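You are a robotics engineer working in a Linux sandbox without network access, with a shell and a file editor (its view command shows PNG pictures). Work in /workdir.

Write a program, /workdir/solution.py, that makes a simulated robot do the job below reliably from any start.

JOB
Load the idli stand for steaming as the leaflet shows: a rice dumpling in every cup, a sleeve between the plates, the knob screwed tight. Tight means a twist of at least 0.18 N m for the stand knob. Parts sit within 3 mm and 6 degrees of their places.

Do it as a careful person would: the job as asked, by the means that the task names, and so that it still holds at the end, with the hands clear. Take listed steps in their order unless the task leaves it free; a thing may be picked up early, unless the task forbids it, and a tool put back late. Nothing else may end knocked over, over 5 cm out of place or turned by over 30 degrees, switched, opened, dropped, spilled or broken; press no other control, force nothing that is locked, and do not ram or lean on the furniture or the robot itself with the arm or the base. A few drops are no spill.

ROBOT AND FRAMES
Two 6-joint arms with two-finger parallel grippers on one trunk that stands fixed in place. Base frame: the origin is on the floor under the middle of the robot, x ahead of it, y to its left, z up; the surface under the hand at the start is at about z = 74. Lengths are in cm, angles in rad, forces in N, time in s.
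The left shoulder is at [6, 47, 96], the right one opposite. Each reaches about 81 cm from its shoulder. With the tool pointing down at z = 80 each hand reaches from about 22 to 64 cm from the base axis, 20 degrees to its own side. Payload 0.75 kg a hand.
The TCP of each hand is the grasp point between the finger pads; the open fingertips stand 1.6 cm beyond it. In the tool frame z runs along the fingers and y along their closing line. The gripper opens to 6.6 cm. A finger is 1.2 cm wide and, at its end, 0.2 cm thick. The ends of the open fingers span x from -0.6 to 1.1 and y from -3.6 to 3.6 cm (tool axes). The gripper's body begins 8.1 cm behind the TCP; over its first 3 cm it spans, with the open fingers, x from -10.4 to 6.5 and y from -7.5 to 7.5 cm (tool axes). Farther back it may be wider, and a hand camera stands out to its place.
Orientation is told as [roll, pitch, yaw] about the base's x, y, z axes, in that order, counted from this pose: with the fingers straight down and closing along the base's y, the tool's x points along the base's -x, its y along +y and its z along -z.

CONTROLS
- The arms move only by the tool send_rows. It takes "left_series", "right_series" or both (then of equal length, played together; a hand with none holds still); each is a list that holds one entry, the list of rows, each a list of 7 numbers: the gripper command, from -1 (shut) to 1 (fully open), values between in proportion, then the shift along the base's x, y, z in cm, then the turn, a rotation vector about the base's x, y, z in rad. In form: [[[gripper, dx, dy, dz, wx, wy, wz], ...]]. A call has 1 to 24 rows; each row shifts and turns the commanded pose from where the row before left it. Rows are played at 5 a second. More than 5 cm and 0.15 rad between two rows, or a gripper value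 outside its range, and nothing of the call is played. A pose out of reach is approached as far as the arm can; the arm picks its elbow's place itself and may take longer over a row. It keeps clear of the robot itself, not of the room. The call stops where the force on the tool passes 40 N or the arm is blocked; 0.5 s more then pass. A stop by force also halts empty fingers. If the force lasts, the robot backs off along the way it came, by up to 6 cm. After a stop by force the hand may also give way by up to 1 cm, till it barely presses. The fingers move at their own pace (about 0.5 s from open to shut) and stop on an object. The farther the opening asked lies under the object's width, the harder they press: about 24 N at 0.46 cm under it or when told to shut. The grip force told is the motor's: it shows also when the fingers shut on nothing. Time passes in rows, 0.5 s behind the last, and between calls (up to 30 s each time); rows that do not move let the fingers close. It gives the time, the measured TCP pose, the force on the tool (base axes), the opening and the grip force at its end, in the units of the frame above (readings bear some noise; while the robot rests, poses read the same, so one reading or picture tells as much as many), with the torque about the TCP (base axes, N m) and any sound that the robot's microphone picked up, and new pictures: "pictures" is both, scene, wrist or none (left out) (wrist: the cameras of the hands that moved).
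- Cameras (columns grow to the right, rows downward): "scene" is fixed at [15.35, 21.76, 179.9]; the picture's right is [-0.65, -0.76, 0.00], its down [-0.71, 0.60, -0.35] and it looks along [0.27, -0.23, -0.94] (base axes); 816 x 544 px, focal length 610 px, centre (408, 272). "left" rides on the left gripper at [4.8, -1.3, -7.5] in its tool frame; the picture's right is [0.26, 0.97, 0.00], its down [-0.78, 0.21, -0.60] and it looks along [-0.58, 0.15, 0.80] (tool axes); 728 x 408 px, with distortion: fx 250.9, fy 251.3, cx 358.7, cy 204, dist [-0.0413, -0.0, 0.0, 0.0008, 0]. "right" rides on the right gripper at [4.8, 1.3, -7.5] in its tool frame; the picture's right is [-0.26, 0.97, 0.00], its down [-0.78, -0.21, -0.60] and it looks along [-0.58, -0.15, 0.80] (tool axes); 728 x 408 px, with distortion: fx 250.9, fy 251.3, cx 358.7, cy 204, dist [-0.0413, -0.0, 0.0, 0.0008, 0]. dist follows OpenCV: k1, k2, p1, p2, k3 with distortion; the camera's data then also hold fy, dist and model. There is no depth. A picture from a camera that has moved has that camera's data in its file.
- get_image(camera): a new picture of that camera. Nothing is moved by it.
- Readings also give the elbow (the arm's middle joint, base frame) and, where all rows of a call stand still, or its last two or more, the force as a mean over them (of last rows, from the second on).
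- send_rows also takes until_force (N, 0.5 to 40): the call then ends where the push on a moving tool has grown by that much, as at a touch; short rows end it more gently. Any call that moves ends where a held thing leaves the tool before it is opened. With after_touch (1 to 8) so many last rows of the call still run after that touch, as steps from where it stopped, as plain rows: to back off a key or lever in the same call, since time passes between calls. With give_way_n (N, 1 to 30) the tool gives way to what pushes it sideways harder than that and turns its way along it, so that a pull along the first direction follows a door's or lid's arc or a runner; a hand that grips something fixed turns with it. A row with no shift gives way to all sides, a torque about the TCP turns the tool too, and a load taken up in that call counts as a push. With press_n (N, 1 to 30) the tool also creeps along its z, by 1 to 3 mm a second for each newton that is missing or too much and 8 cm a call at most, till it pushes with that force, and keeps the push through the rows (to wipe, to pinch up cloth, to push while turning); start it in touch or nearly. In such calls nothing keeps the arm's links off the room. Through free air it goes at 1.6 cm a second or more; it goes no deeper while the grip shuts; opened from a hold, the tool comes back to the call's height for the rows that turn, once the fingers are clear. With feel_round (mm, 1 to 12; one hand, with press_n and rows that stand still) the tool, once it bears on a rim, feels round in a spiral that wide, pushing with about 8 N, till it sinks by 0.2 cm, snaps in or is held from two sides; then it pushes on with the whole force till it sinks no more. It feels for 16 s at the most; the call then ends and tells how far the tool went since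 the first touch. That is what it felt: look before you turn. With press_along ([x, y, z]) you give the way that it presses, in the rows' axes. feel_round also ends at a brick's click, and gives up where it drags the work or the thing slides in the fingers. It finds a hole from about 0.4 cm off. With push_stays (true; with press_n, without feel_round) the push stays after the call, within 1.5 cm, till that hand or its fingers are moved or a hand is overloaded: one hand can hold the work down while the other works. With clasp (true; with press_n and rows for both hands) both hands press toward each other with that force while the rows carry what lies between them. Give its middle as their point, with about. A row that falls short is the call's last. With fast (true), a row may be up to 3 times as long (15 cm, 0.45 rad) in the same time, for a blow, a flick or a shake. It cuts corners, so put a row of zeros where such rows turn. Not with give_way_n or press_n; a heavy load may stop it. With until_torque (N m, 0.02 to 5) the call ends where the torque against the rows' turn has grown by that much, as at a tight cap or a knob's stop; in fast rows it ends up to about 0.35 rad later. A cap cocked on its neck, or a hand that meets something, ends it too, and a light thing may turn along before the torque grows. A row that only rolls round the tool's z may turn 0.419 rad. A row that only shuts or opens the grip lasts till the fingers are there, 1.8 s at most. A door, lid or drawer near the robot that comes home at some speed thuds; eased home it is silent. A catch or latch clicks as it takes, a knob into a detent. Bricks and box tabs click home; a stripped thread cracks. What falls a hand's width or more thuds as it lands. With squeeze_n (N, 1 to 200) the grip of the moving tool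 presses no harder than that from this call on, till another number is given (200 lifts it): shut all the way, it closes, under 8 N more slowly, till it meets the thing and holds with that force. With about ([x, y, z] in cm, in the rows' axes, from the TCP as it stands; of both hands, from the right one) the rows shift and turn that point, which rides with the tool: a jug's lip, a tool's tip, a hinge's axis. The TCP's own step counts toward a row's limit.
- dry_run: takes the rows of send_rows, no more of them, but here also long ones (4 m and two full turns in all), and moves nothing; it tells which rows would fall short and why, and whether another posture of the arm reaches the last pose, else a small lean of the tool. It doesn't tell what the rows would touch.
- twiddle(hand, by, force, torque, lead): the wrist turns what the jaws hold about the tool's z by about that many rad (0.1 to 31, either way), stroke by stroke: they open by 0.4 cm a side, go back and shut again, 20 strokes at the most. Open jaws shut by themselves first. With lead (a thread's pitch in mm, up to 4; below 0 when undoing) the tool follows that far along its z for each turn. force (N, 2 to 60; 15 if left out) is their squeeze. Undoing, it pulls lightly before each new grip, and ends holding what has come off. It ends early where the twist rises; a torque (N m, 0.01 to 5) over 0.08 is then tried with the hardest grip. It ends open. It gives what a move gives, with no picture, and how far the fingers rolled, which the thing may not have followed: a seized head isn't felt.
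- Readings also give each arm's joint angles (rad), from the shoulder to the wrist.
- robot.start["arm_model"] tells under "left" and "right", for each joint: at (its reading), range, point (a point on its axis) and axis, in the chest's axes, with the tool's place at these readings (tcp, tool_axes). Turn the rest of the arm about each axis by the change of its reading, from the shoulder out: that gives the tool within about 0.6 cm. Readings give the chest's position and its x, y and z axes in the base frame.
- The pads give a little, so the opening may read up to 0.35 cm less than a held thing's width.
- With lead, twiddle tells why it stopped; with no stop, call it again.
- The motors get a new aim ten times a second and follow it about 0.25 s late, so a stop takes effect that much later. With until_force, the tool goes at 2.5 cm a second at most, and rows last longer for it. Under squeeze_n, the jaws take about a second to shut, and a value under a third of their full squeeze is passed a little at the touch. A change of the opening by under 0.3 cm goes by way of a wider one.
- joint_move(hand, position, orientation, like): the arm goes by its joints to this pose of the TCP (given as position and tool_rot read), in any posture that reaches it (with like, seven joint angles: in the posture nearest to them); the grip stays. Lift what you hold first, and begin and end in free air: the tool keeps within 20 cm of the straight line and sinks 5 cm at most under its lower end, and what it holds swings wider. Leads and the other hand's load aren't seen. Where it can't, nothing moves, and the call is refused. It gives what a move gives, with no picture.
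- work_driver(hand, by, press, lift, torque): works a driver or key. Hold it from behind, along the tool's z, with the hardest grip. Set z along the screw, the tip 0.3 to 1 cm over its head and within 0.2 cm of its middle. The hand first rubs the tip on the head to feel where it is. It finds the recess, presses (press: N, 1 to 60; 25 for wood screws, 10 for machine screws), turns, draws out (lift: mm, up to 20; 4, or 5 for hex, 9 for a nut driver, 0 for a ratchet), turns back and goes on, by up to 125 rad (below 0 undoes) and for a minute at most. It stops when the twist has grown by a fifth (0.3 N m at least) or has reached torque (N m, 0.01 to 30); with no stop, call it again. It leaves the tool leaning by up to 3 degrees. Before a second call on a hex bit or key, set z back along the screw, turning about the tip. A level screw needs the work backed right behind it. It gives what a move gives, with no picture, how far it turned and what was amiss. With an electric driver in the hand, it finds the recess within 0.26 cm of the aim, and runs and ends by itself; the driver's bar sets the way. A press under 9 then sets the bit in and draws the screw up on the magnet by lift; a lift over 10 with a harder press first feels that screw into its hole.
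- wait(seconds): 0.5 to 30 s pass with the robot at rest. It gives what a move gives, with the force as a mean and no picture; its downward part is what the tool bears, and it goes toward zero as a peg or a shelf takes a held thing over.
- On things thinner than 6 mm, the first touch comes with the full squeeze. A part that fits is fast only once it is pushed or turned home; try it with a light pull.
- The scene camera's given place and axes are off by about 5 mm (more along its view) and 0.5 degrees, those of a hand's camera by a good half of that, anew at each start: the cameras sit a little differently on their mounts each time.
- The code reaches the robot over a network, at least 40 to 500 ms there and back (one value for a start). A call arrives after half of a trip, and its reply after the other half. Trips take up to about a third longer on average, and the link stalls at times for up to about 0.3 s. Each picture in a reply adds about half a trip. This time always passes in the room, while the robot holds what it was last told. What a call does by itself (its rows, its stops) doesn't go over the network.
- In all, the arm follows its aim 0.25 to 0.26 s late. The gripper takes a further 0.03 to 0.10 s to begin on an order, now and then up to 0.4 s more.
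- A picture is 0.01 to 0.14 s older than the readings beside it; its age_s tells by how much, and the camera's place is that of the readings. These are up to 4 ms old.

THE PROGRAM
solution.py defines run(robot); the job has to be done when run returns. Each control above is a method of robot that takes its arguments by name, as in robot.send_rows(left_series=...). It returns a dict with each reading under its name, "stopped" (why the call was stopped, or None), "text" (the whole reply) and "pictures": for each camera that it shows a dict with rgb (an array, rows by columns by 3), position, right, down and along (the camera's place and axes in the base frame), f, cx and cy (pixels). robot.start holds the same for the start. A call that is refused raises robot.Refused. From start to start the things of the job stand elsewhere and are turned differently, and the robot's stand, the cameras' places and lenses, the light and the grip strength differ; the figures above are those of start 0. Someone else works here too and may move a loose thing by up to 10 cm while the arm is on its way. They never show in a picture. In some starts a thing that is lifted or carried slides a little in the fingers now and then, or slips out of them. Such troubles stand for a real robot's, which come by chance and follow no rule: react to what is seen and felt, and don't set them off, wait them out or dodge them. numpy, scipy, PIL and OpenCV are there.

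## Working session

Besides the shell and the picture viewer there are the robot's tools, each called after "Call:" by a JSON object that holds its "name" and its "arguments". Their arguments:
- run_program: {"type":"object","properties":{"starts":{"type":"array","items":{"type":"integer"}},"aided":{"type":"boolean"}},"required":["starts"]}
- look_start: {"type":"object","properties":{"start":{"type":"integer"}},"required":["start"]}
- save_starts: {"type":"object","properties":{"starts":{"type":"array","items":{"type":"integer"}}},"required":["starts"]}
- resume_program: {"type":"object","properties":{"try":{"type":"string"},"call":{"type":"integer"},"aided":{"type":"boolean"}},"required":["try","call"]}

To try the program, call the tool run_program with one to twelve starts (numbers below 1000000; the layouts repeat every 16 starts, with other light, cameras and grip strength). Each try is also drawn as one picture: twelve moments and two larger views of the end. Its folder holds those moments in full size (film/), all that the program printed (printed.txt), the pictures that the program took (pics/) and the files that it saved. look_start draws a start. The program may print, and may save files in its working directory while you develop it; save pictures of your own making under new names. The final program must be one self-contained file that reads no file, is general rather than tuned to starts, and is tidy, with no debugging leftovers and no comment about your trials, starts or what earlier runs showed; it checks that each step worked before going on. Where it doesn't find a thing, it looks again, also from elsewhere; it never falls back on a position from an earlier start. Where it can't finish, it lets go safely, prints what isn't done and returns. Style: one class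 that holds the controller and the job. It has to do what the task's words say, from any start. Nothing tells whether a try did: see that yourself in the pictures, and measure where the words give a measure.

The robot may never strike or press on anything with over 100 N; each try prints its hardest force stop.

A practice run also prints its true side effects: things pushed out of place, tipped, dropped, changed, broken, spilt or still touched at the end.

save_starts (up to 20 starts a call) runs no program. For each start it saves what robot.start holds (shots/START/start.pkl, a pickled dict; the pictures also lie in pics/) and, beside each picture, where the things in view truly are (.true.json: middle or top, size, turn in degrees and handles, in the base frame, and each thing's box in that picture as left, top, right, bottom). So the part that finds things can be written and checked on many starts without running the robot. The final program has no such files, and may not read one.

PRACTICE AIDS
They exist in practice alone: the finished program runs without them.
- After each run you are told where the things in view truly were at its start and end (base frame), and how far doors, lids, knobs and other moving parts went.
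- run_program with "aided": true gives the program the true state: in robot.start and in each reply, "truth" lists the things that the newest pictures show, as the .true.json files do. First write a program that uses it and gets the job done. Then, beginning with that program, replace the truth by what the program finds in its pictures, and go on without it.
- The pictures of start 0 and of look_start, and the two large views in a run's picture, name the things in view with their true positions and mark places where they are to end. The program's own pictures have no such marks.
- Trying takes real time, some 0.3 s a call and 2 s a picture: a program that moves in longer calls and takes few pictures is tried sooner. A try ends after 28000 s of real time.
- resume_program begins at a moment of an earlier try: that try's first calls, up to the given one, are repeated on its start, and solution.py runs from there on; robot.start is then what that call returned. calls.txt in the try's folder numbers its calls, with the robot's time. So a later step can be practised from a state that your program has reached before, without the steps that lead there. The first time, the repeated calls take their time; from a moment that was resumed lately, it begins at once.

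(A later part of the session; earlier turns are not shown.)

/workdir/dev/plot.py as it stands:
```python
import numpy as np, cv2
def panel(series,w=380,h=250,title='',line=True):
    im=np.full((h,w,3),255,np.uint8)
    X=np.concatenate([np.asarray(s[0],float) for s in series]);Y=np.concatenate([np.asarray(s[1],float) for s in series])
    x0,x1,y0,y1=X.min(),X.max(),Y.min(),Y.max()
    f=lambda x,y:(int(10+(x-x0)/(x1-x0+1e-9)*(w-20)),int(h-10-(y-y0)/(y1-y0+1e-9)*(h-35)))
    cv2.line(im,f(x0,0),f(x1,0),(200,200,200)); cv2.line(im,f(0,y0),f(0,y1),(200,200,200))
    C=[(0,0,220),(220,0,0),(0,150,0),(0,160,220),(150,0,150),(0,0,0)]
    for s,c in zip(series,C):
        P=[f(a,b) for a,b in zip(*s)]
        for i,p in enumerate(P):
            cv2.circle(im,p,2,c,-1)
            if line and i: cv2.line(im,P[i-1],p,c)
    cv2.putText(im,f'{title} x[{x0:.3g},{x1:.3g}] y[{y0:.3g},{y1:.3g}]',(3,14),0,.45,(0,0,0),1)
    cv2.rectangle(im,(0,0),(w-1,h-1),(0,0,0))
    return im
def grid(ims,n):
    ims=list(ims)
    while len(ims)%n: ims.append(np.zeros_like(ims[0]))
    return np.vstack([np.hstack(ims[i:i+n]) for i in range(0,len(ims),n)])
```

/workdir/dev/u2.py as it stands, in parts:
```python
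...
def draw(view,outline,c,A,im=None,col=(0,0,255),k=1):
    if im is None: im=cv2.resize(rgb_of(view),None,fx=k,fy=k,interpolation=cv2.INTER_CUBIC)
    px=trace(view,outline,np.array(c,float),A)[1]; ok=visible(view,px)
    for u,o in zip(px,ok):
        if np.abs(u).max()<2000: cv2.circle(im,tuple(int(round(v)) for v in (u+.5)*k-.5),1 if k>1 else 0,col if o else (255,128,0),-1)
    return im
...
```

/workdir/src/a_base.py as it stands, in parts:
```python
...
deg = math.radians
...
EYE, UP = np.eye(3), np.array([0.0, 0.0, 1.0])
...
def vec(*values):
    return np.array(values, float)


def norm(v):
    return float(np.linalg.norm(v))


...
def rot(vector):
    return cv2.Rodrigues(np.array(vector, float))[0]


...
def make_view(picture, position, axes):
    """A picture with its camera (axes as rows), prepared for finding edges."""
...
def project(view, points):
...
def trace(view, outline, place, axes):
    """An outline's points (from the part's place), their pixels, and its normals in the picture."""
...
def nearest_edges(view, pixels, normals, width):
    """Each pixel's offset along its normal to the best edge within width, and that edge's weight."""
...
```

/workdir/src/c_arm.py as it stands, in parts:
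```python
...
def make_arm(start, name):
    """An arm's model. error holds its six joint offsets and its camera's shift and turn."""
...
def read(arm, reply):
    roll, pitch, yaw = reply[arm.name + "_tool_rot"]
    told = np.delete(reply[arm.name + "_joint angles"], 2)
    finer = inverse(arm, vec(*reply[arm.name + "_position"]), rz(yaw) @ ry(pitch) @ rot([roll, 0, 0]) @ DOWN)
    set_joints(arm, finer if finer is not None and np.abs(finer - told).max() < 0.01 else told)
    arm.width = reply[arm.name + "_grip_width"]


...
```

```bash
cd /workdir && cat src/d_ctl.py dev/dbg.py dev/e5.py dev/u2.py
```

```text
class IdliLoader:
    """The controller of both arms, and the job."""

    def __init__(self, robot):
        self.robot = robot
        self.arms = make_arm(robot.start, "left"), make_arm(robot.start, "right")
        self.scene_error = np.zeros(6)
        self.loose = []  # the parts that lie about, as last seen
        self.stand = None
        self.stack = []  # the parts on the stand, in their order

    # ------------------------------------------------------------ moving

    def call(self, control, **arguments):
        reply = getattr(self.robot, control)(**arguments)
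        for arm in self.arms:
            read(arm, reply)
        return reply

    def other(self, arm):
        return self.arms[arm is self.arms[0]]

    def send(self, arm, steps, **options):
        """Plays steps (a shift and a turn each); gives the last reply."""
        rows = [[2 * arm.opening / OPEN - 1, *map(float, step)] for step in steps]
        for first in range(0, len(rows), 24):
            reply = self.call("send_rows", **{arm.name + "_series": [rows[first:first + 24]]}, **options)
            if reply["stopped"]:
                break
        return reply

    def play(self, arm, path, speed, learn=True, relax=False):
        """Follows a path of joint readings, aiming past friction and sag. True unless it was stopped."""
        before, previous, aims = arm.q, arm.q, []
        for q in timed(arm, path, speed):
            arm.sliding = np.where(np.abs(q - previous) > 4e-4, np.sign(q - previous), arm.sliding)
            aims.append(q + droop(arm, q) + arm.bias + DEAD_BAND * arm.sliding)
            previous = q
        if relax:
            aims += [aims[-1]] * 2 + [aims[-1] - DEAD_BAND * arm.sliding]
        steps, (p0, R0) = [], forward(arm, arm.command)
        for aim in aims:
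            p1, R1 = forward(arm, aim)
            step = np.r_[p1 - p0, rotvec(R1 @ R0.T)]
            count = int(max(norm(step[:3]) / 4.9, norm(step[3:]) / 0.148)) + 1
            steps += [step / count] * count
            p0, R0 = p1, R1
        reply = self.send(arm, steps)
        if reply["stopped"] or "out of reach" in reply["text"]:
            arm.command, arm.sliding = arm.q, np.zeros(6)
            return False
        arm.command = aims[-1]
        if learn:
            far = np.abs(previous - before).max() > 0.1
            arm.bias = arm.bias + (0.9 if far else 0.6) * np.abs(arm.sliding) * (previous - arm.q)
        if relax:
            arm.sliding = np.zeros(6)
        return True

    def jump(self, arm, q):
        """Goes to joint readings by the robot's own way, which also makes the arm's aim known."""
        aim = q + droop(arm, q)
        p, R = forward(arm, aim)
        M = R @ DOWN
        self.call("joint_move", hand=arm.name, position=p.tolist(), like=np.insert(aim, 2, 0).tolist(),
                  orientation=[math.atan2(M[2, 1], M[2, 2]), -math.asin(M[2, 0]), bearing(M[:, 0])])
        arm.command, arm.sliding, arm.bias = aim, np.zeros(6), np.zeros(6)

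    def move(self, arm, p, R, speed=8.0, within=None, **options):
        """Goes straight to a pose nearby and, with within, corrects till it is that near."""
        goal = joints_for(arm, p, R)
        if goal is None:
            raise RuntimeError("a pose is out of reach")
        for _ in range(4):
            path = segment(arm, arm.q, goal) or segment(arm, arm.q, goal, jointwise=True)
            if not self.play(arm, path, speed, **options):
                raise RuntimeError(f"the {arm.name} arm was stopped")
            if within is None or norm(arm.p - p) < within:
                break

    def posts(self, but=None):
        things = [t for t in self.loose + self.stack + [self.stand] if t is not None and t is not but]
        return np.array([(0, 0, 200, TABLE, 0)] + [(*t.place[:2], radius, t.place[2] + top, rounding)
                                                   for t in things for radius, top, rounding in t.part.posts])

    def gaps(self, arm, path, but=None):
        """For each set of joint readings, how far the arm stays from the parts and the other arm."""
        posts, others = self.posts(but), arm_balls(self.other(arm), self.other(arm).q)
        return np.array([min(gap_to_posts(b, posts), gap_to_balls(b, others) - 1.5)
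                         for b in (arm_balls(arm, q) for q in path)])

    def route(self, arm, goal):
        """The lowest clear way to joint readings: straight, or up, across and down."""
        ends = [forward(arm, q + arm.error[:6]) for q in (arm.q, goal)]
        wanted = self.gaps(arm, [arm.q, goal])
        best, least = None, -0.5
        for height in [None, *np.arange(max(ends[0][0][2], ends[1][0][2]), 108, 2.5)]:
            corners = [arm.q, goal]
            if height is not None:
                corners[1:1] = [self.above(arm, p, R, height) for p, R in ends]
            if any(q is None for q in corners):
                continue
            path = []
            for start, end in zip(corners, corners[1:]):
                straight = segment(arm, start, end) if arm.held or np.abs(end - start).max() < 0.6 else None
                if straight is None and arm.held and arm.held.part is not DUMPLING:
                    break
                path += straight or segment(arm, start, end, jointwise=True)
            else:
                places = np.array([forward(arm, q + arm.error[:6])[0] for q in path])
                needed = np.min([gap - 0.2 + 0.25 * np.linalg.norm(places - p, axis=1)
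                                 for gap, (p, _) in zip(wanted, ends)], axis=0).clip(max=2.0)
                spare = (self.gaps(arm, path) - needed).min()
                if spare >= 0:
                    return path
                if spare > least:
                    best, least = path, spare
        return best

    def above(self, arm, p, R, height):
        """Joint readings for a pose raised to a height, drawn in as far as the reach demands."""
        inward = heading(bearing(arm.shoulder - p))
        options = (joints_for(arm, vec(p[0], p[1], height) + d * inward, R) for d in range(0, 9))
        return next((q for q in options if q is not None), None)

    def travel(self, arm, p, R, **options):
        goal = joints_for(arm, p, R)
        path = None if goal is None else self.route(arm, goal)
        if path is None:
            raise RuntimeError(f"the {arm.name} arm finds no clear way")
        if not self.play(arm, path, 13.0 if arm.held else 19.0, **options):
            raise RuntimeError(f"the {arm.name} arm was stopped")

    def rest_pose(self, arm):
        yaw = -arm.sign * deg(55)
        return arm.shoulder + 27 * heading(yaw) + 5 * UP, attitude(yaw, 0)

    def park(self, arm):
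        if norm(arm.p - self.rest_pose(arm)[0]) > 3:
            self.travel(arm, *self.rest_pose(arm))

    def grip(self, arm, opening, **options):
        arm.opening = opening
        self.send(arm, [np.zeros(6)], **options)

    # ------------------------------------------------------------ looking

    def look(self, arm):
        """A picture of the hand's camera, with the fingers and the other hand masked."""
        picture = self.robot.get_image(camera=arm.name)["pictures"][arm.name]
        R = camera_axes(picture).T @ arm.lens_axes
        q = inverse(arm, picture["position"] - R @ arm.lens_place, R)
        if q is not None and np.abs(q - arm.q).max() < 0.05:
            set_joints(arm, q)
        view, other = make_view(picture, *camera_pose(arm, arm.q, arm.error)), self.other(arm)
        return hide(view, finger_hulls(arm) + finger_hulls(other) + ball_hulls(arm_balls(other, other.q)[20:39]))

    def overview(self):
        picture = self.robot.get_image(camera="scene")["pictures"]["scene"]
        view = make_view(picture, picture["position"] + self.scene_error[:3],
                         camera_axes(picture) @ rot(self.scene_error[3:]).T)
        return hide(view, [hull for arm in self.arms for hull in ball_hulls(arm_balls(arm, arm.q))])

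    def vantage(self, arm, target, turn, tilt, distance):
        """A pose whose tool axis points at the target, turned away from the arm's own bearing."""
        R = attitude(bearing(target - arm.shoulder) + turn, tilt)
        return target - distance * R[:, 2], R

    def calibrate(self):
        """Finds each arm's joint offsets and each camera's error from the plates and dumplings."""
        view = self.overview()
        found = [f for f in survey(view, PLATE, BOARD) + survey(view, DUMPLING, BOARD) if f.quality > 0.62]
        things = [Record(part=f.part, place=vec(*f.place[:2], BOARD), axes=rz(bearing(f.axes[:, 0]))) for f in found]
        first = np.cumsum([0] + [len(marks_of(t)) for t in things])
        marks = np.vstack([marks_of(t) for t in things])
        sightings = [make_sighting(view, dict(enumerate(found)), first)]
        self.loose = things
        self.stand = max(survey(view, STAND, TABLE), key=lambda f: f.quality, default=None)
        for arm in self.arms:
            target = np.mean([t.place for t in things if apart(t.place, arm.shoulder) < 60], axis=0)
            for turn, tilt, distance in ((0, 5, 18), (-45, 38, 15), (-65, 8, 16), (65, 8, 16), (45, 38, 15)):
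                self.travel(arm, *self.vantage(arm, target + 2 * UP, deg(turn), deg(tilt), distance))
                view = self.look(arm)
                seen = sight(view, things, arm.p)
                if seen:
                    sightings.append(make_sighting(view, seen, first, arm))
                    errors, self.scene_error, places = solve_errors(self.arms, marks, sightings)
                    for each, error in zip(self.arms, errors):
                        each.error = error
                        set_joints(each, each.q)
                    for t, a, b in zip(things, first, first[1:]):
                        t.place[:2] = places[a:b, :2].mean(0)
            self.park(arm)


import pickle, traceback, time
np.set_printoptions(precision=2,suppress=True,linewidth=200)
class Spy:
    def __init__(s,robot,n=0): s.r=robot; s.start=robot.start; s.Refused=robot.Refused; s.log=[('start',None,robot.start)]; s.truth=robot.start.get('truth'); s.n=n; s.t=0
    def __getattr__(s,name):
        def f(**k):
            o=getattr(s.r,name)(**k); s.n+=1; s.log.append((name,k,o)); s.t=o.get('time',s.t)
            if 'truth' in o: s.truth=o['truth']
            extra=[l for l in o['text'].split('\n') if not l.startswith(('time','left_','right_','chest','taken','left joints allow','right joints allow','truth'))]
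            if o.get('stopped') or extra: print('  #%d %s'%(s.n,name),o.get('stopped'),extra)
            return o
        return f
def tr(job,name): return [(t['centre'],t['yaw'],t['tilt']) for t in job.robot.truth or [] if name in t['name']]
def run(robot):
    r=Spy(robot); x=IdliLoader(r); L,R=x.arms; rec=[]; views=[]
    try:
        for a in x.arms: x.jump(a,joints_for(a,*x.rest_pose(a)))
        x.calibrate()
        for a in x.arms: print(np.degrees(a.error[:6]),a.error[6:9],np.degrees(a.error[9:]))
        x.stand=max(survey(x.overview(),STAND,TABLE),key=lambda f:f.quality); print(x.stand.place,tr(x,'stand'))
        c=x.stand.place.copy(); c[2]=TABLE; x.stand.place=c
        sl=np.array([t['centre'] for t in robot.start['truth'] if 'sleeve' in t['name']]); k=sl[np.argmin(sl[:,1])]+[0,-4,0]
        for turn,tilt,d in ((-40,35,8),(0,28,9),(40,35,8),(30,42,5)):
            try:
                x.travel(R,*x.vantage(R,k,deg(turn),deg(tilt),d+2)); views.append(('knob',x.look(R)))
            except RuntimeError as e: print(e)
        x.park(R)
        for a in x.arms:
            x.travel(a,a.shoulder*[0,1,0]*.45+[42,0,97],attitude(0,deg(20)))
            for w in (6.6,4.5,2.4,1.0,6.6):
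                x.grip(a,w); rec.append(('fing',a.name,a.width,a.lens_place,a.lens_axes,a.error.copy(),r.get_image(camera=a.name)['pictures'][a.name]))
            x.park(a)
        for turn,tilt,d in ((-40,40,20),(40,40,20),(-30,48,14)):
            x.travel(L,*x.vantage(L,c+5*UP,deg(turn),deg(tilt),d)); views.append(('stand',x.look(L)))
        A=attitude(bearing(c-L.shoulder)-deg(30),deg(48)); u=heading(bearing(A[:,2]))
        f=locate(views[-1][1],STAND,c,1.5); print(f.place,f.quality,tr(x,'stand')); g=f.place+12.5*UP-A@vec(.25,0,.4)
        x.travel(L,g-6*u,A); x.move(L,g,A,within=.15); views.append(('rod',x.look(L))); x.grip(L,0); print(L.width,tr(x,'stand'))
        q0=L.q.copy(); z0=L.p[2]; b0=L.bias.copy()
        for i in range(14):
            L.load=.5*(i+1); ok=x.play(L,segment(L,L.q,joints_for(L,g+2.5*UP,A)),5,learn=False); o=x.call('wait',seconds=.5)
            print(i,ok,L.load,L.p-g,(L.command-L.q-DEAD_BAND*L.sliding-b0)*1000,o['left_ft_force'],tr(x,'stand'))
            if L.p[2]>z0+2.2 or not ok: break
        for p in (g+3*UP,vec(31,c[1],g[2]+3),vec(30,0,g[2]+3)):
            A=attitude(bearing(p-L.shoulder)-deg(30),deg(48))
            for j in range(2):
                x.move(L,p,A,speed=9); ld=L.load; L.load=0; d=droop(L,L.q); L.load=ld
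                print(L.p-p,(L.command-L.q-DEAD_BAND*L.sliding-d)*1000,levers(L.q)@[UPPER_ARM,FOREARM,HAND],tr(x,'stand'))
        x.move(L,vec(30,0,g[2]),A,speed=2,learn=False); print(L.p,tr(x,'stand'))
        L.load=0; L.bias=b0; x.move(L,vec(30,0,g[2]),A,speed=2,learn=False); print(L.p,tr(x,'stand'))
        x.grip(L,OPEN); print(L.p,tr(x,'stand')); p=L.p-8*heading(bearing(A[:,2])); x.move(L,p,A); print(L.p-p,tr(x,'stand'))
    except Exception: traceback.print_exc()
    for n,v in views: v.tensors={}
    pickle.dump((rec,views),open('rec.pkl','wb'))
import sys,os,pickle,json,time,glob
sys.path.insert(0,'/workdir/dev')
for _f in sorted(glob.glob('/workdir/src/[a-y]_*.py')): exec(compile(open(_f).read(),_f,'exec'))
from plot import panel,grid
np.set_printoptions(precision=2,suppress=True,linewidth=200)
def rgb_of(view): return (cv2.cvtColor(view.lab/np.float32([1,1.6,1.6]),cv2.COLOR_Lab2BGR)*255).clip(0,255).astype(np.uint8)
def draw(view,outline,c,A,im=None,col=(0,0,255),k=1):
    if im is None: im=cv2.resize(rgb_of(view),None,fx=k,fy=k,interpolation=cv2.INTER_CUBIC)
    px=trace(view,outline,np.array(c,float),A)[1]; ok=visible(view,px)
    for u,o in zip(px,ok):
        if np.abs(u).max()<2000: cv2.circle(im,tuple(int(round(v)) for v in (u+.5)*k-.5),1 if k>1 else 0,col if o else (255,128,0),-1)
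    return im
def crop(im,view,c,r,k=1):
    u=((project(view,np.array(c,float))+.5)*k).astype(int); r=int(r*k)
    return cv2.copyMakeBorder(im,2000,2000,2000,2000,0)[2000+u[1]-r:2000+u[1]+r,2000+u[0]-r:2000+u[0]+r]
```

```bash
cd /workdir && cat dev/plot.py && cat runs/006_start1/printed.txt | head -60 && cat shots/0/*.true.json 2>/dev/null | head -80; ls shots/0 shots/0/pics
```

```text
import numpy as np, cv2
def panel(series,w=380,h=250,title='',line=True):
    im=np.full((h,w,3),255,np.uint8)
    X=np.concatenate([np.asarray(s[0],float) for s in series]);Y=np.concatenate([np.asarray(s[1],float) for s in series])
    x0,x1,y0,y1=X.min(),X.max(),Y.min(),Y.max()
    f=lambda x,y:(int(10+(x-x0)/(x1-x0+1e-9)*(w-20)),int(h-10-(y-y0)/(y1-y0+1e-9)*(h-35)))
    cv2.line(im,f(x0,0),f(x1,0),(200,200,200)); cv2.line(im,f(0,y0),f(0,y1),(200,200,200))
    C=[(0,0,220),(220,0,0),(0,150,0),(0,160,220),(150,0,150),(0,0,0)]
    for s,c in zip(series,C):
        P=[f(a,b) for a,b in zip(*s)]
        for i,p in enumerate(P):
            cv2.circle(im,p,2,c,-1)
            if line and i: cv2.line(im,P[i-1],p,c)
    cv2.putText(im,f'{title} x[{x0:.3g},{x1:.3g}] y[{y0:.3g},{y1:.3g}]',(3,14),0,.45,(0,0,0),1)
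    cv2.rectangle(im,(0,0),(w-1,h-1),(0,0,0))
    return im
def grid(ims,n):
    ims=list(ims)
    while len(ims)%n: ims.append(np.zeros_like(ims[0]))
    return np.vstack([np.hstack(ims[i:i+n]) for i in range(0,len(ims),n)])
[-0.86  0.26 -0.2   3.77 -0.75 -0.72] [-0.14  0.08  0.08] [0.21 0.03 0.01]
[-2.34 -0.32  0.55  4.79  0.9  -2.31] [-0.11  0.05  0.37] [-0.26 -0.42 -0.04]
[54.31 16.18 73.72] [([54.2, 16.6, 82.2], -86.0, 0)]
[54.35 16.16 73.76] 0.8777366381012992 [([54.2, 16.6, 82.2], -86.0, 0)]
0.75 [([54.4, 16.7, 82.2], -86.0, 0)]
0 True 0.5 [-0.34  0.03  0.61] [ -2.41 -47.46  -6.48  -6.94   4.52  19.87] [1.0, -1.3, -8.3] [([53.9, 16.8, 82.8], -85.0, 1)]
1 True 1.0 [-0.33  0.15  0.64] [  0.28 -38.05  -3.2    0.22  -0.26   4.55] [0.6, -0.7, -7.6] [([53.8, 16.9, 82.8], -85.0, 1)]
2 True 1.5 [-0.35  0.25  0.61] [  0.03 -27.79  -2.87   8.69   3.21  -5.15] [1.2, -0.9, -6.2] [([53.8, 17.0, 82.8], -85.0, 1)]
3 True 2.0 [-0.31  0.19  0.7 ] [  0.93 -19.91   0.42  -3.07   0.42  10.48] [0.9, -0.3, -5.5] [([53.8, 16.9, 82.9], -85.0, 1)]
4 True 2.5 [-0.35  0.28  0.64] [  1.93 -10.62   0.19  -0.71   0.64   6.8 ] [-0.5, -0.6, -4.6] [([53.8, 17.0, 82.8], -85.0, 1)]
5 True 3.0 [-0.54  0.22  0.17] [-0.74 -9.3   0.09 -1.61  1.81  1.14] [1.0, -0.3, -5.6] [([53.5, 16.9, 82.3], -85.0, 1)]
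6 True 3.5 [-0.66  0.11  0.07] [-3.08 -2.35  1.92 -1.57  0.79  7.17] [-0.4, -0.3, -0.9] [([53.5, 16.8, 82.2], -83.0, 0)]
7 True 4.0 [-0.75  0.06  0.01] [-3.93  5.2   3.7  -2.74 -1.47  5.67] [-3.2, -0.9, 0.4] [([53.4, 16.8, 82.2], -83.0, 0)]
8 True 4.5 [-0.66  0.04  0.02] [-4.46 12.4   8.47 -1.8   1.18 -2.18] [-4.5, -0.4, 6.8] [([53.5, 16.7, 82.2], -83.0, 0)]
9 True 5.0 [-0.61  0.02  0.02] [-4.03 19.34 11.6  -9.09  1.58  8.55] [-4.2, 0.4, 7.8] [([53.5, 16.7, 82.2], -83.0, 0)]
10 True 5.5 [-0.59  0.   -0.15] [ -3.67  23.9   13.06 -20.12   3.13  12.74] [-0.3, -3.2, 9.7] [([53.6, 16.7, 82.2], -83.0, 0)]
11 True 6.0 [-0.62  0.08 -0.46] [ -2.59  26.88  15.33 -19.33   2.66  15.74] [1.7, -2.3, 10.4] [([53.5, 16.7, 82.2], -83.0, 0)]
12 True 6.5 [-0.75  0.17 -1.02] [ -2.67  26.9   16.5  -13.04   3.    10.72] [1.0, -1.8, 11.3] [([53.5, 16.8, 82.2], -83.0, 0)]
13 True 7.0 [-0.9   0.37 -2.12] [-1.05 15.98 19.69 -5.56  2.74 21.65] [3.0, -3.5, 7.7] [([53.4, 16.8, 82.2], -83.0, 0)]
[-1.    0.52 -5.29] [ -0.25  32.51  15.04 -11.43   3.3   29.04] [  0.   -54.69 -33.09   7.23  -0.18   0.  ] [([53.3, 16.9, 82.2], -83.0, 0)]
[-0.96  0.64 -5.01] [  2.28 -13.07   7.8   -0.26   1.92  10.22] [  0.   -54.67 -33.2    7.26  -0.34   0.  ] [([53.3, 17.0, 82.5], -82.0, 3)]
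[-0.26  0.38 -0.16] [-0.61 -7.87 -9.18 -2.84 -0.05  3.27] [  0.   -37.1  -29.65   6.93   6.13   0.  ] [([30.7, 16.4, 87.3], -100.0, 4)]
[ 0.02  0.12 -0.01] [  1.03  -6.11 -10.15  -0.65   1.53   6.23] [  0.   -37.44 -29.73   7.08   6.21   0.  ] [([30.9, 16.1, 87.4], -100.0, 5)]
[-0.51  0.32 -1.67] [ -1.65  -5.78 -11.85   3.37   3.26  -0.  ] [  0.   -50.69 -33.22   7.46   1.39   0.  ] [([29.3, 0.2, 85.9], -113.0, 4)]
[-0.01 -0.03 -0.5 ] [  0.42 -16.74  -4.11   8.12  -4.54  -0.14] [  0.   -51.24 -34.1    7.64   1.06   0.  ] [([29.9, -0.2, 87.1], -113.0, 5)]
[30.23  0.08 86.84] [([30.1, -0.1, 84.7], -112.0, 5)]
[29.77  0.26 85.97] [([29.7, 0.1, 83.8], -112.0, 4)]
[29.65  0.25 85.93] [([29.5, -0.4, 82.2], -112.0, 0)]
[-0.11 -0.01 -0.03] [([29.5, -0.4, 82.2], -112.0, 0)]
shots/0:
pics
start.pkl

shots/0/pics:
000_left.json
000_left.png
000_left.true.json
000_right.json
000_right.png
000_right.true.json
000_scene.json
000_scene.png
000_scene.true.json
```

View /workdir/start0/pics/000_scene.png

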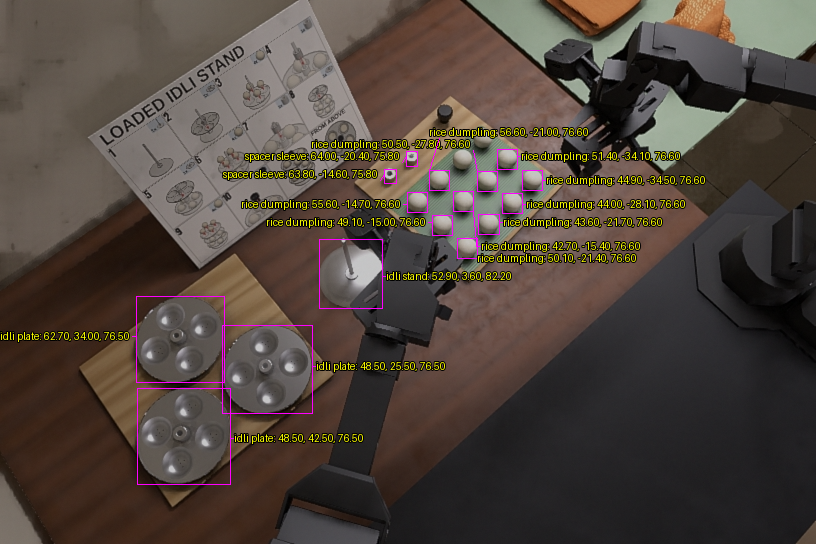

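```bash
cd /workdir && cat > dev/t5.py <<'E'
import sys; sys.path.insert(0,'/workdir/dev')
from u2 import *
ims=[]
for s in (1,9):
    rec,views=pickle.load(open(f'runs/006_start{s}/rec.pkl','rb'))
    for r in rec:
        if r[1]=='right' and s==1 and len(ims)<4:
            print(r[2],r[3],r[4].round(3),r[5][6:9])
            ims.append(cv2.resize(r[6]['rgb'][150:408,150:620,::-1],None,fx=1.7,fy=1.7,interpolation=cv2.INTER_CUBIC))
cv2.imwrite('dev/a.png',(255*(grid(ims,2)/255.)**0.7).astype(np.uint8))
E
python3 dev/t5.py
```

```text
6.63 [ 4.82  1.27 -7.48] [[-0.26  0.97  0.  ]
 [-0.78 -0.2  -0.6 ]
 [-0.58 -0.15  0.8 ]] [-0.11  0.05  0.37]
4.47 [ 4.82  1.27 -7.48] [[-0.26  0.97  0.  ]
 [-0.78 -0.2  -0.6 ]
 [-0.58 -0.15  0.8 ]] [-0.11  0.05  0.37]
2.4 [ 4.82  1.27 -7.48] [[-0.26  0.97  0.  ]
 [-0.78 -0.2  -0.6 ]
 [-0.58 -0.15  0.8 ]] [-0.11  0.05  0.37]
1.03 [ 4.82  1.27 -7.48] [[-0.26  0.97  0.  ]
 [-0.78 -0.2  -0.6 ]
 [-0.58 -0.15  0.8 ]] [-0.11  0.05  0.37]
```

View /workdir/dev/a.png

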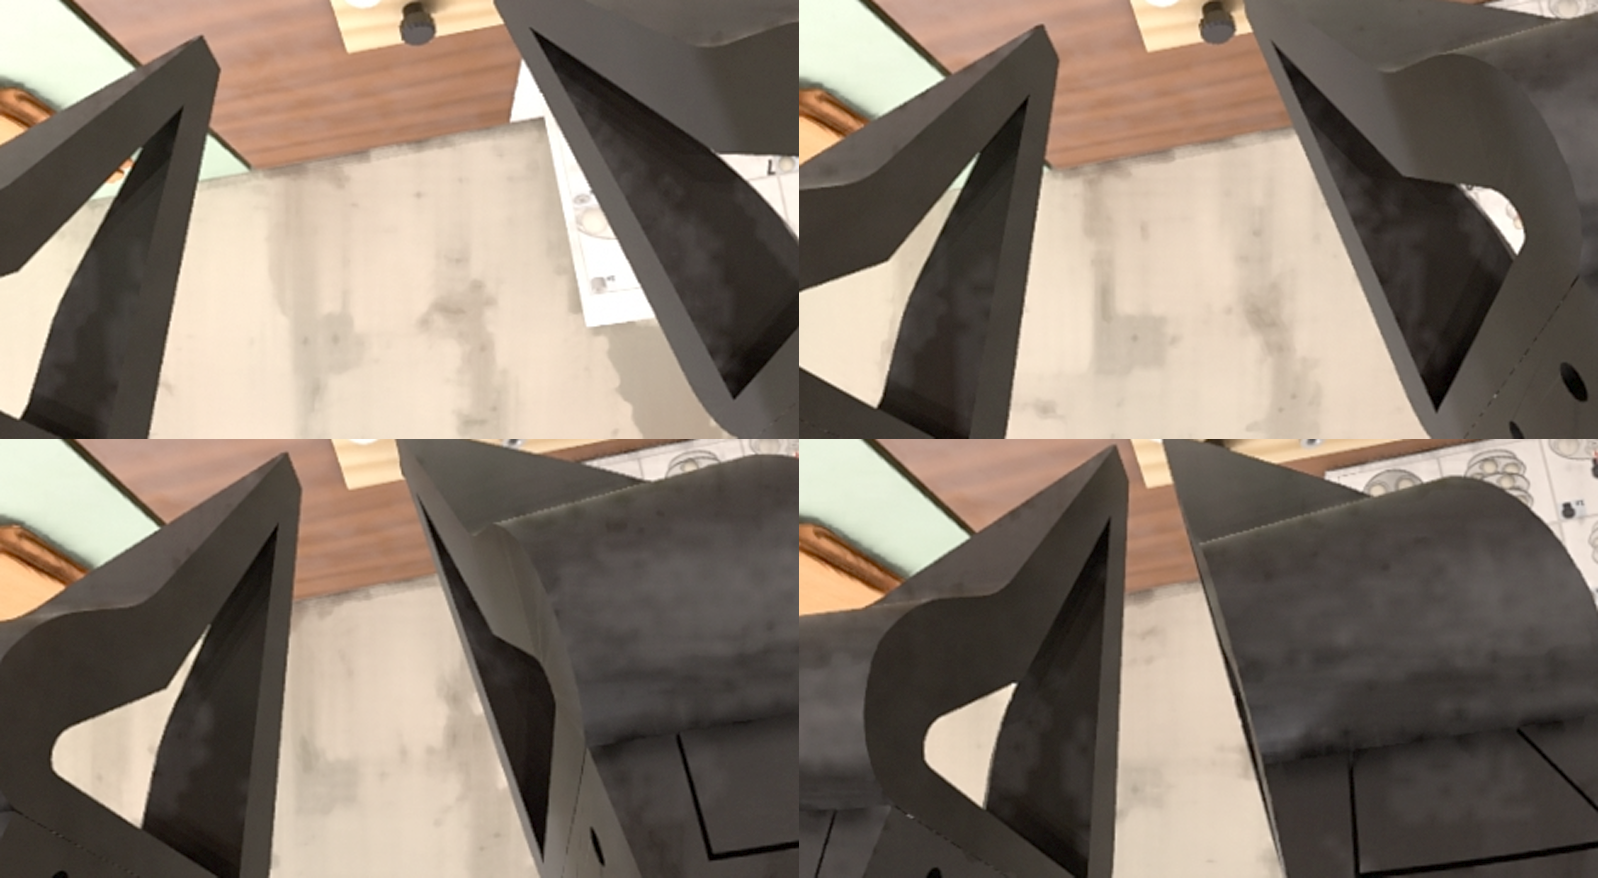

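```bash
cd /workdir && cat > dev/t6.py <<'E'
import sys; sys.path.insert(0,'/workdir/dev')
from u2 import *
# views in the tool frame
V=[]; cams=0
for s in range(16):
    st=pickle.load(open(f'shots/{s}/start.pkl','rb'))
    for n in ('left','right'):
        a=make_arm(st,n); V.append((cams,6.6,st['pictures'][n],a.lens_place,a.lens_axes,(s,n))); cams+=1
for s in (1,4,6,9):
    rec,_=pickle.load(open(f'runs/006_start{s}/rec.pkl','rb'))
    for r in rec:
        c=2*s+(r[1]=='right'); V.append((c,r[2] if r[2]<6.4 else 6.6,r[6],r[3],r[4],(s,r[1]))); 
        if r[2]>6.5: print(s,r[1],r[2],r[5][6:9],np.degrees(r[5][9:]))
views=[make_view(v[2],v[3],v[4]) for v in V]
def model(m,w):
    # edges: inner far, tip, outer
    A=vec(m[0],m[1],m[2]); B=vec(m[3],m[1],-3.5); C=vec(m[4],m[5],m[6]); D=vec(m[7],m[8],-1.5)
    P=[];T=[]
    for a,b,n,lo,hi in ((A,B,14,.05,1),(A,C,6,.15,.85),(C,D,12,.08,1)):
        t=np.linspace(lo,hi,n)[:,None]; P.append(a+(b-a)*t); T.append(np.tile((b-a)/norm(b-a),(n,1)))
    P=np.vstack(P)+[0,w/2,0];T=np.vstack(T)
    return np.vstack([P,P*[1,-1,1]]),np.vstack([T,T*[1,-1,1]])
m=vec(-.35,0,1.6,-1.2,.9,.15,1.6,1.5,1.5); E=np.zeros((cams,6))
def setv(v,view,e): view.position=v[3]+e[:3]; view.axes=v[4]@rot(e[3:]).T
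sig=np.r_[[.3]*3,[deg(.3)]*3]
for it,width in enumerate((14,10,7,5,3,2,2,2)):
    tg=[]
    for v,view in zip(V,views):
        setv(v,view,E[v[0]]); _,px,nn=trace(view,lambda eye:model(m,v[1]),np.zeros(3),EYE)
        off,w=nearest_edges(view,px,nn,width); tg.append((px+off[:,None]*nn,nn,np.sqrt(w)))
    def res(x):
        mm=x[:9]; EE=x[9:].reshape(-1,6)*sig; R=[x[9:]*.5,(mm-m)*.5]
        for v,view,(t,nn,w) in zip(V,views,tg):
            setv(v,view,EE[v[0]]); d=((project(view,model(mm,v[1])[0])-t)*nn).sum(1)
            R.append(w*d/(1+(d/(.35*width))**2)**.45)
        return np.concatenate(R)
    from scipy.sparse import lil_matrix
    n=len(res(np.r_[m,(E/sig).ravel()])); S=lil_matrix((n,9+6*cams)); S[:,:9]=1
    for i in range(6*cams): S[i,9+i]=1
    o=6*cams+9
    for v in V: S[o:o+64,9+6*v[0]:15+6*v[0]]=1; o+=64
    r=least_squares(res,np.r_[m,(E/sig).ravel()],jac_sparsity=S,max_nfev=12)
    m=r.x[:9];E=r.x[9:].reshape(-1,6)*sig
    print(width,m.round(3),np.sqrt(np.mean(r.fun[6*cams+9:]**2)).round(3),E[:,:3].mean(0),E[:,:3].std(0),np.degrees(E[:,3:]).mean(0),np.degrees(E[:,3:]).std(0))
for s in (1,4,6,9):
    for k in (0,1): print(s,k,E[2*s+k,:3],np.degrees(E[2*s+k,3:]))
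ims=[]
for i in (0,1,5,8,13,18,22,27,33,34,39,40):
    v,view=V[i],views[i]; setv(v,view,E[v[0]]); ims.append(draw(view,lambda e:model(m,v[1]),np.zeros(3),EYE,k=1)[100:408,130:630])
cv2.imwrite('dev/a.png',(255*(grid(ims,3)/255.)**0.7).astype(np.uint8))
E
time python3 dev/t6.py
```

```text
1 left 6.59 [-0.14  0.08  0.08] [0.21 0.03 0.01]
1 left 6.59 [-0.14  0.08  0.08] [0.21 0.03 0.01]
1 right 6.63 [-0.11  0.05  0.37] [-0.26 -0.42 -0.04]
1 right 6.53 [-0.11  0.05  0.37] [-0.26 -0.42 -0.04]
4 left 6.61 [-0.34 -0.01  0.39] [ 0.06  0.15 -0.01]
4 left 6.61 [-0.34 -0.01  0.39] [ 0.06  0.15 -0.01]
4 right 6.58 [ 0.61 -0.11  0.4 ] [-0.09 -0.32  0.07]
4 right 6.61 [ 0.61 -0.11  0.4 ] [-0.09 -0.32  0.07]
6 left 6.61 [-0.67  0.24  0.15] [-0.08 -0.2   0.01]
6 left 6.61 [-0.67  0.24  0.15] [-0.08 -0.2   0.01]
6 right 6.59 [-0.03 -0.08  0.41] [-0.36 -0.59  0.02]
6 right 6.58 [-0.03 -0.08  0.41] [-0.36 -0.59  0.02]
9 left 6.58 [ 0.23 -0.13 -0.11] [0.05 0.23 0.06]
9 left 6.58 [ 0.23 -0.13 -0.11] [0.05 0.23 0.06]
9 right 6.6 [ 0.17 -0.51  0.46] [-0.67  0.05  0.06]
9 right 6.62 [ 0.17 -0.51  0.46] [-0.67  0.05  0.06]
14 [-0.41  0.16  3.19 -1.59  0.85  0.03  2.9   1.71  1.96] 1.653 [ 0.   -0.    1.19] [0.18 0.17 0.38] [-0.16  0.16  0.08] [1.08 1.16 0.65]
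10 [-0.48  0.19  2.62 -1.5   0.85 -0.    2.13  1.58  1.53] 1.133 [ 0.   -0.02  0.5 ] [0.25 0.31 0.34] [-0.15  0.07 -0.09] [1.6  0.66 0.66]
7 [-0.47  0.17  2.06 -1.39  0.82  0.01  1.66  1.45  1.37] 0.79 [ 0. -0. -0.] [0.27 0.28 0.35] [-0.06 -0.01 -0.07] [1.42 0.25 0.56]
5 [-0.44  0.16  2.02 -1.36  0.81  0.02  1.67  1.46  1.36] 0.606 [-0.    0.   -0.01] [0.26 0.28 0.34] [-0.04 -0.01 -0.06] [1.41 0.24 0.53]
3 [-0.42  0.15  1.98 -1.34  0.79  0.04  1.72  1.46  1.33] 0.419 [-0.    0.01 -0.01] [0.27 0.28 0.33] [-0.03 -0.   -0.05] [1.38 0.23 0.5 ]
2 [-0.4   0.15  1.93 -1.36  0.77  0.07  1.72  1.45  1.31] 0.326 [ 0.    0.01 -0.06] [0.27 0.24 0.34] [-0.03 -0.01 -0.04] [1.1  0.23 0.39]
2 [-0.39  0.14  1.95 -1.36  0.77  0.07  1.75  1.46  1.35] 0.324 [-0.    0.01 -0.02] [0.27 0.23 0.33] [-0.03 -0.   -0.04] [1.01 0.23 0.35]
2 [-0.38  0.14  1.96 -1.37  0.77  0.07  1.76  1.46  1.36] 0.325 [ 0.    0.01 -0.01] [0.27 0.22 0.34] [-0.03 -0.   -0.04] [0.95 0.22 0.34]
1 0 [-0.2   0.22  0.09] [1.44 0.31 0.49]
1 1 [-0.25 -0.19  0.29] [-1.63  0.01 -0.4 ]
4 0 [-0.19  0.23  0.43] [1.52 0.1  0.49]
4 1 [ 0.35 -0.1  -0.07] [-0.76  0.42 -0.09]
6 0 [-0.6   0.46  0.15] [ 1.18 -0.37  0.39]
6 1 [-0.23 -0.22  0.34] [-1.53 -0.23 -0.78]
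9 0 [ 0.21  0.09 -0.29] [ 1.22  0.53 -0.03]
9 1 [-0.11 -0.51  0.01] [-1.01  0.58 -0.59]
real	0m15.141s
user	0m14.715s
sys	0m0.513s
```

View /workdir/dev/a.png

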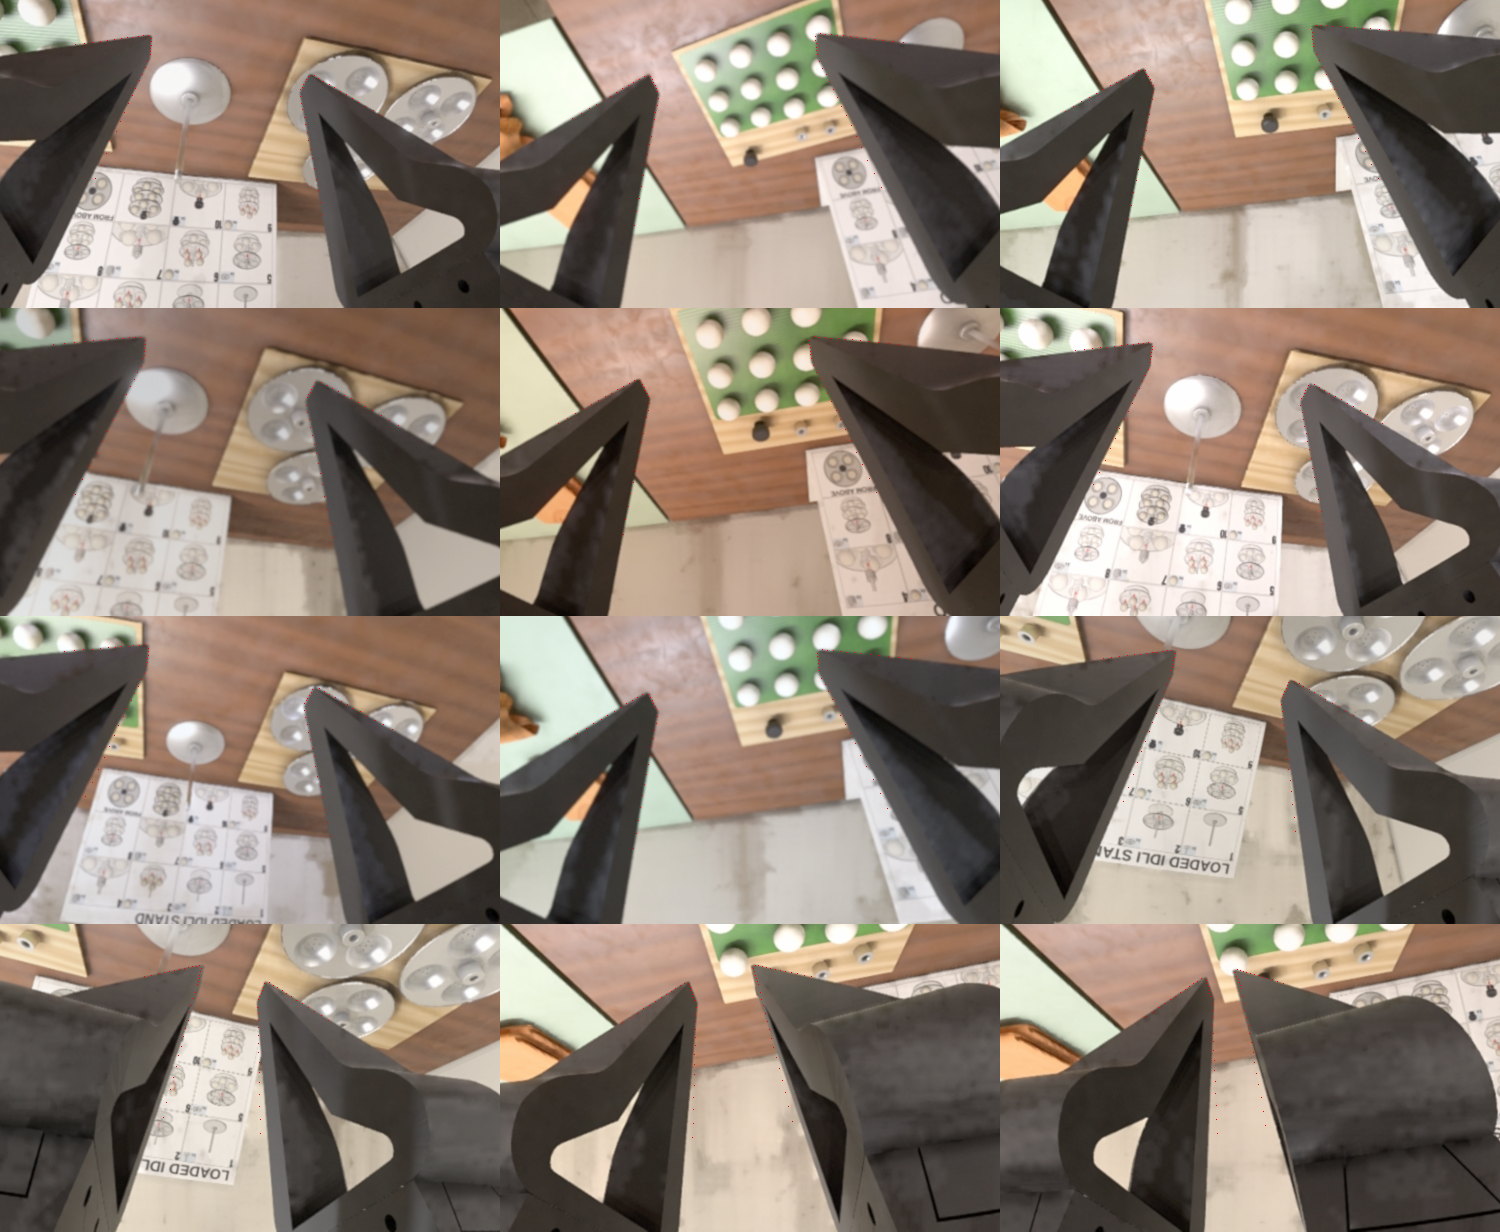

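```bash
cd /workdir && python3 - <<'E'
s=open('dev/t6.py').read()
s=s.replace("c=2*s+(r[1]=='right'); V.append","c=2*s+(r[1]=='right')\n        if r[2]>2: V.append")
s=s.replace("def model(m,w):","def model1(m,w):").replace("return np.vstack([P,P*[1,-1,1]]),np.vstack([T,T*[1,-1,1]])","return P,T\ndef model(m,w):\n    a=model1(m[:10],w); b=model1(m[10:],w); return np.vstack([a[0],b[0]*[1,-1,1]]),np.vstack([a[1],b[1]*[1,-1,1]])")
s=s.replace("B=vec(m[3],m[1],-3.5)","B=vec(m[3],m[9],-3.0)")
s=s.replace("m=vec(-.35,0,1.6,-1.2,.9,.15,1.6,1.5,1.5)","m=np.tile(vec(-.35,0,1.6,-1.1,.9,.15,1.6,1.5,1.4,0),2); m0=m.copy()")
s=s.replace("x[:9]","x[:20]").replace("x[9:]","x[20:]").replace("9+6*cams","20+6*cams").replace("S[:,:9]","S[:,:20]").replace("S[i,9+i]","S[i,20+i]").replace("6*cams+9","6*cams+20").replace("9+6*v[0]:15+6*v[0]","20+6*v[0]:26+6*v[0]").replace("(mm-m)*.5","(mm-m0)*1")
s=s.replace("(14,10,7,5,3,2,2,2)","(14,12,10,7,5,4,3,3,2,2,2)").replace("R=[x[20:]*.5","R=[x[20:]*max(.5,width/4)").replace("max_nfev=12","max_nfev=25")
s=s.replace("print(width,m.round(3),","print(width,m.round(3).reshape(2,10),'\\n',")
open('dev/t6.py','w').write(s)
E
time python3 dev/t6.py | tail -22
```

```text
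 [-0.15  0.02  1.51 -1.78  0.85  0.05  1.59  1.42  1.55  0.47]] 
 0.2 [ 0.01  0.   -0.  ] [0.28 0.15 0.29] [-0.    0.    0.02] [0.12 0.14 0.18]
3 [[-0.16 -0.03  1.52 -1.8   0.84  0.01  1.62  1.42  1.52  0.43]
 [-0.15  0.02  1.51 -1.78  0.85  0.05  1.59  1.42  1.55  0.47]] 
 0.199 [ 0.01  0.   -0.  ] [0.28 0.15 0.29] [-0.    0.    0.02] [0.12 0.14 0.18]
2 [[-0.15 -0.03  1.51 -1.8   0.84  0.01  1.61  1.42  1.52  0.43]
 [-0.14  0.02  1.5  -1.77  0.86  0.05  1.59  1.43  1.54  0.47]] 
 0.181 [ 0.01  0.   -0.  ] [0.28 0.15 0.29] [-0.    0.    0.03] [0.14 0.16 0.2 ]
2 [[-0.15 -0.03  1.51 -1.8   0.84  0.01  1.61  1.42  1.52  0.43]
 [-0.14  0.01  1.5  -1.77  0.86  0.05  1.58  1.43  1.55  0.47]] 
 0.182 [ 0.01  0.   -0.  ] [0.28 0.15 0.29] [-0.01  0.    0.03] [0.14 0.16 0.2 ]
2 [[-0.15 -0.03  1.51 -1.8   0.84  0.01  1.61  1.42  1.52  0.43]
 [-0.14  0.02  1.5  -1.77  0.86  0.05  1.58  1.43  1.55  0.47]] 
 0.182 [ 0.01  0.   -0.01] [0.28 0.15 0.29] [-0.01  0.    0.02] [0.14 0.16 0.2 ]
1 0 [-0.18 -0.08  0.08] [ 0.    0.23 -0.12]
1 1 [-0.24  0.07  0.29] [-0.11 -0.03  0.28]
4 0 [-0.16 -0.08  0.42] [-0.   -0.07 -0.18]
4 1 [ 0.41  0.08 -0.05] [0.31 0.07 0.39]
6 0 [-0.59  0.18  0.12] [-0.17 -0.29 -0.14]
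6 1 [-0.21  0.04  0.32] [-0.06 -0.28 -0.07]
9 0 [ 0.27 -0.17 -0.26] [-0.03  0.22 -0.53]
9 1 [-0.06 -0.31 -0.01] [ 0.13  0.37 -0.05]
real	0m54.149s
user	0m53.791s
sys	0m0.433s
```

```bash
cd /workdir && python3 -c "
import json
for s in (0,3):
  for t in json.load(open(f'shots/{s}/pics/000_scene.true.json'))[:7] if isinstance(json.load(open(f'shots/{s}/pics/000_scene.true.json')),list) else json.load(open(f'shots/{s}/pics/000_scene.true.json')).items(): print(str(t)[:900])
"
```

```text
('time_s', 0.0)
('things', [{'name': 'idli stand', 'centre': [52.9, 3.6, 82.2], 'size': [12.4, 12.4, 16.4], 'yaw': 20.0, 'tilt': 0, 'foot_top_z': [74.0, 90.3], 'box': [319, 239, 382, 308]}, {'name': 'idli plate', 'centre': [48.5, 42.5, 76.5], 'size': [14.3, 14.3, 3.2], 'yaw': 90.0, 'tilt': 0, 'foot_top_z': [74.9, 78.1], 'box': [137, 388, 230, 484]}, {'name': 'rice dumpling', 'centre': [42.7, -15.4, 76.6], 'size': [3.7, 3.7, 3.3], 'yaw': 96.0, 'tilt': 0, 'foot_top_z': [74.9, 78.2], 'box': [457, 238, 477, 258]}, {'name': 'rice dumpling', 'centre': [43.6, -21.7, 76.6], 'size': [3.7, 3.7, 3.3], 'yaw': 146.0, 'tilt': 0, 'foot_top_z': [74.9, 78.2], 'box': [478, 214, 499, 234]}, {'name': 'rice dumpling', 'centre': [44.0, -28.1, 76.6], 'size': [3.7, 3.7, 3.3], 'yaw': -164.0, 'tilt': 0, 'foot_top_z': [74.9, 78.2], 'box': [502, 193, 522, 213]}, {'name': 'rice dumpling', 'centre': [44.9, -34.5, 76.6], 'size': [3.7
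('time_s', 0.0)
('things', [{'name': 'idli stand', 'centre': [54.5, 15.3, 82.2], 'size': [12.4, 12.4, 16.4], 'yaw': -64.0, 'tilt': 0, 'foot_top_z': [74.0, 90.3], 'box': [366, 220, 449, 305]}, {'name': 'idli plate', 'centre': [48.5, 52.5, 76.5], 'size': [14.3, 14.3, 3.2], 'yaw': 90.0, 'tilt': 0, 'foot_top_z': [74.9, 78.1], 'box': [99, 270, 206, 373]}, {'name': 'rice dumpling', 'centre': [44.5, -3.4, 76.6], 'size': [3.7, 3.7, 3.3], 'yaw': 91.0, 'tilt': 0, 'foot_top_z': [74.9, 78.2], 'box': [530, 301, 557, 327]}, {'name': 'rice dumpling', 'centre': [44.9, -9.8, 76.6], 'size': [3.7, 3.7, 3.3], 'yaw': 141.0, 'tilt': 0, 'foot_top_z': [74.9, 78.2], 'box': [574, 295, 601, 321]}, {'name': 'rice dumpling', 'centre': [44.7, -16.2, 76.6], 'size': [3.7, 3.7, 3.3], 'yaw': -169.0, 'tilt': 0, 'foot_top_z': [74.9, 78.2], 'box': [618, 292, 644, 319]}, {'name': 'rice dumpling', 'centre': [45.1, -22.6, 76.6], 'size': [3.7,
```

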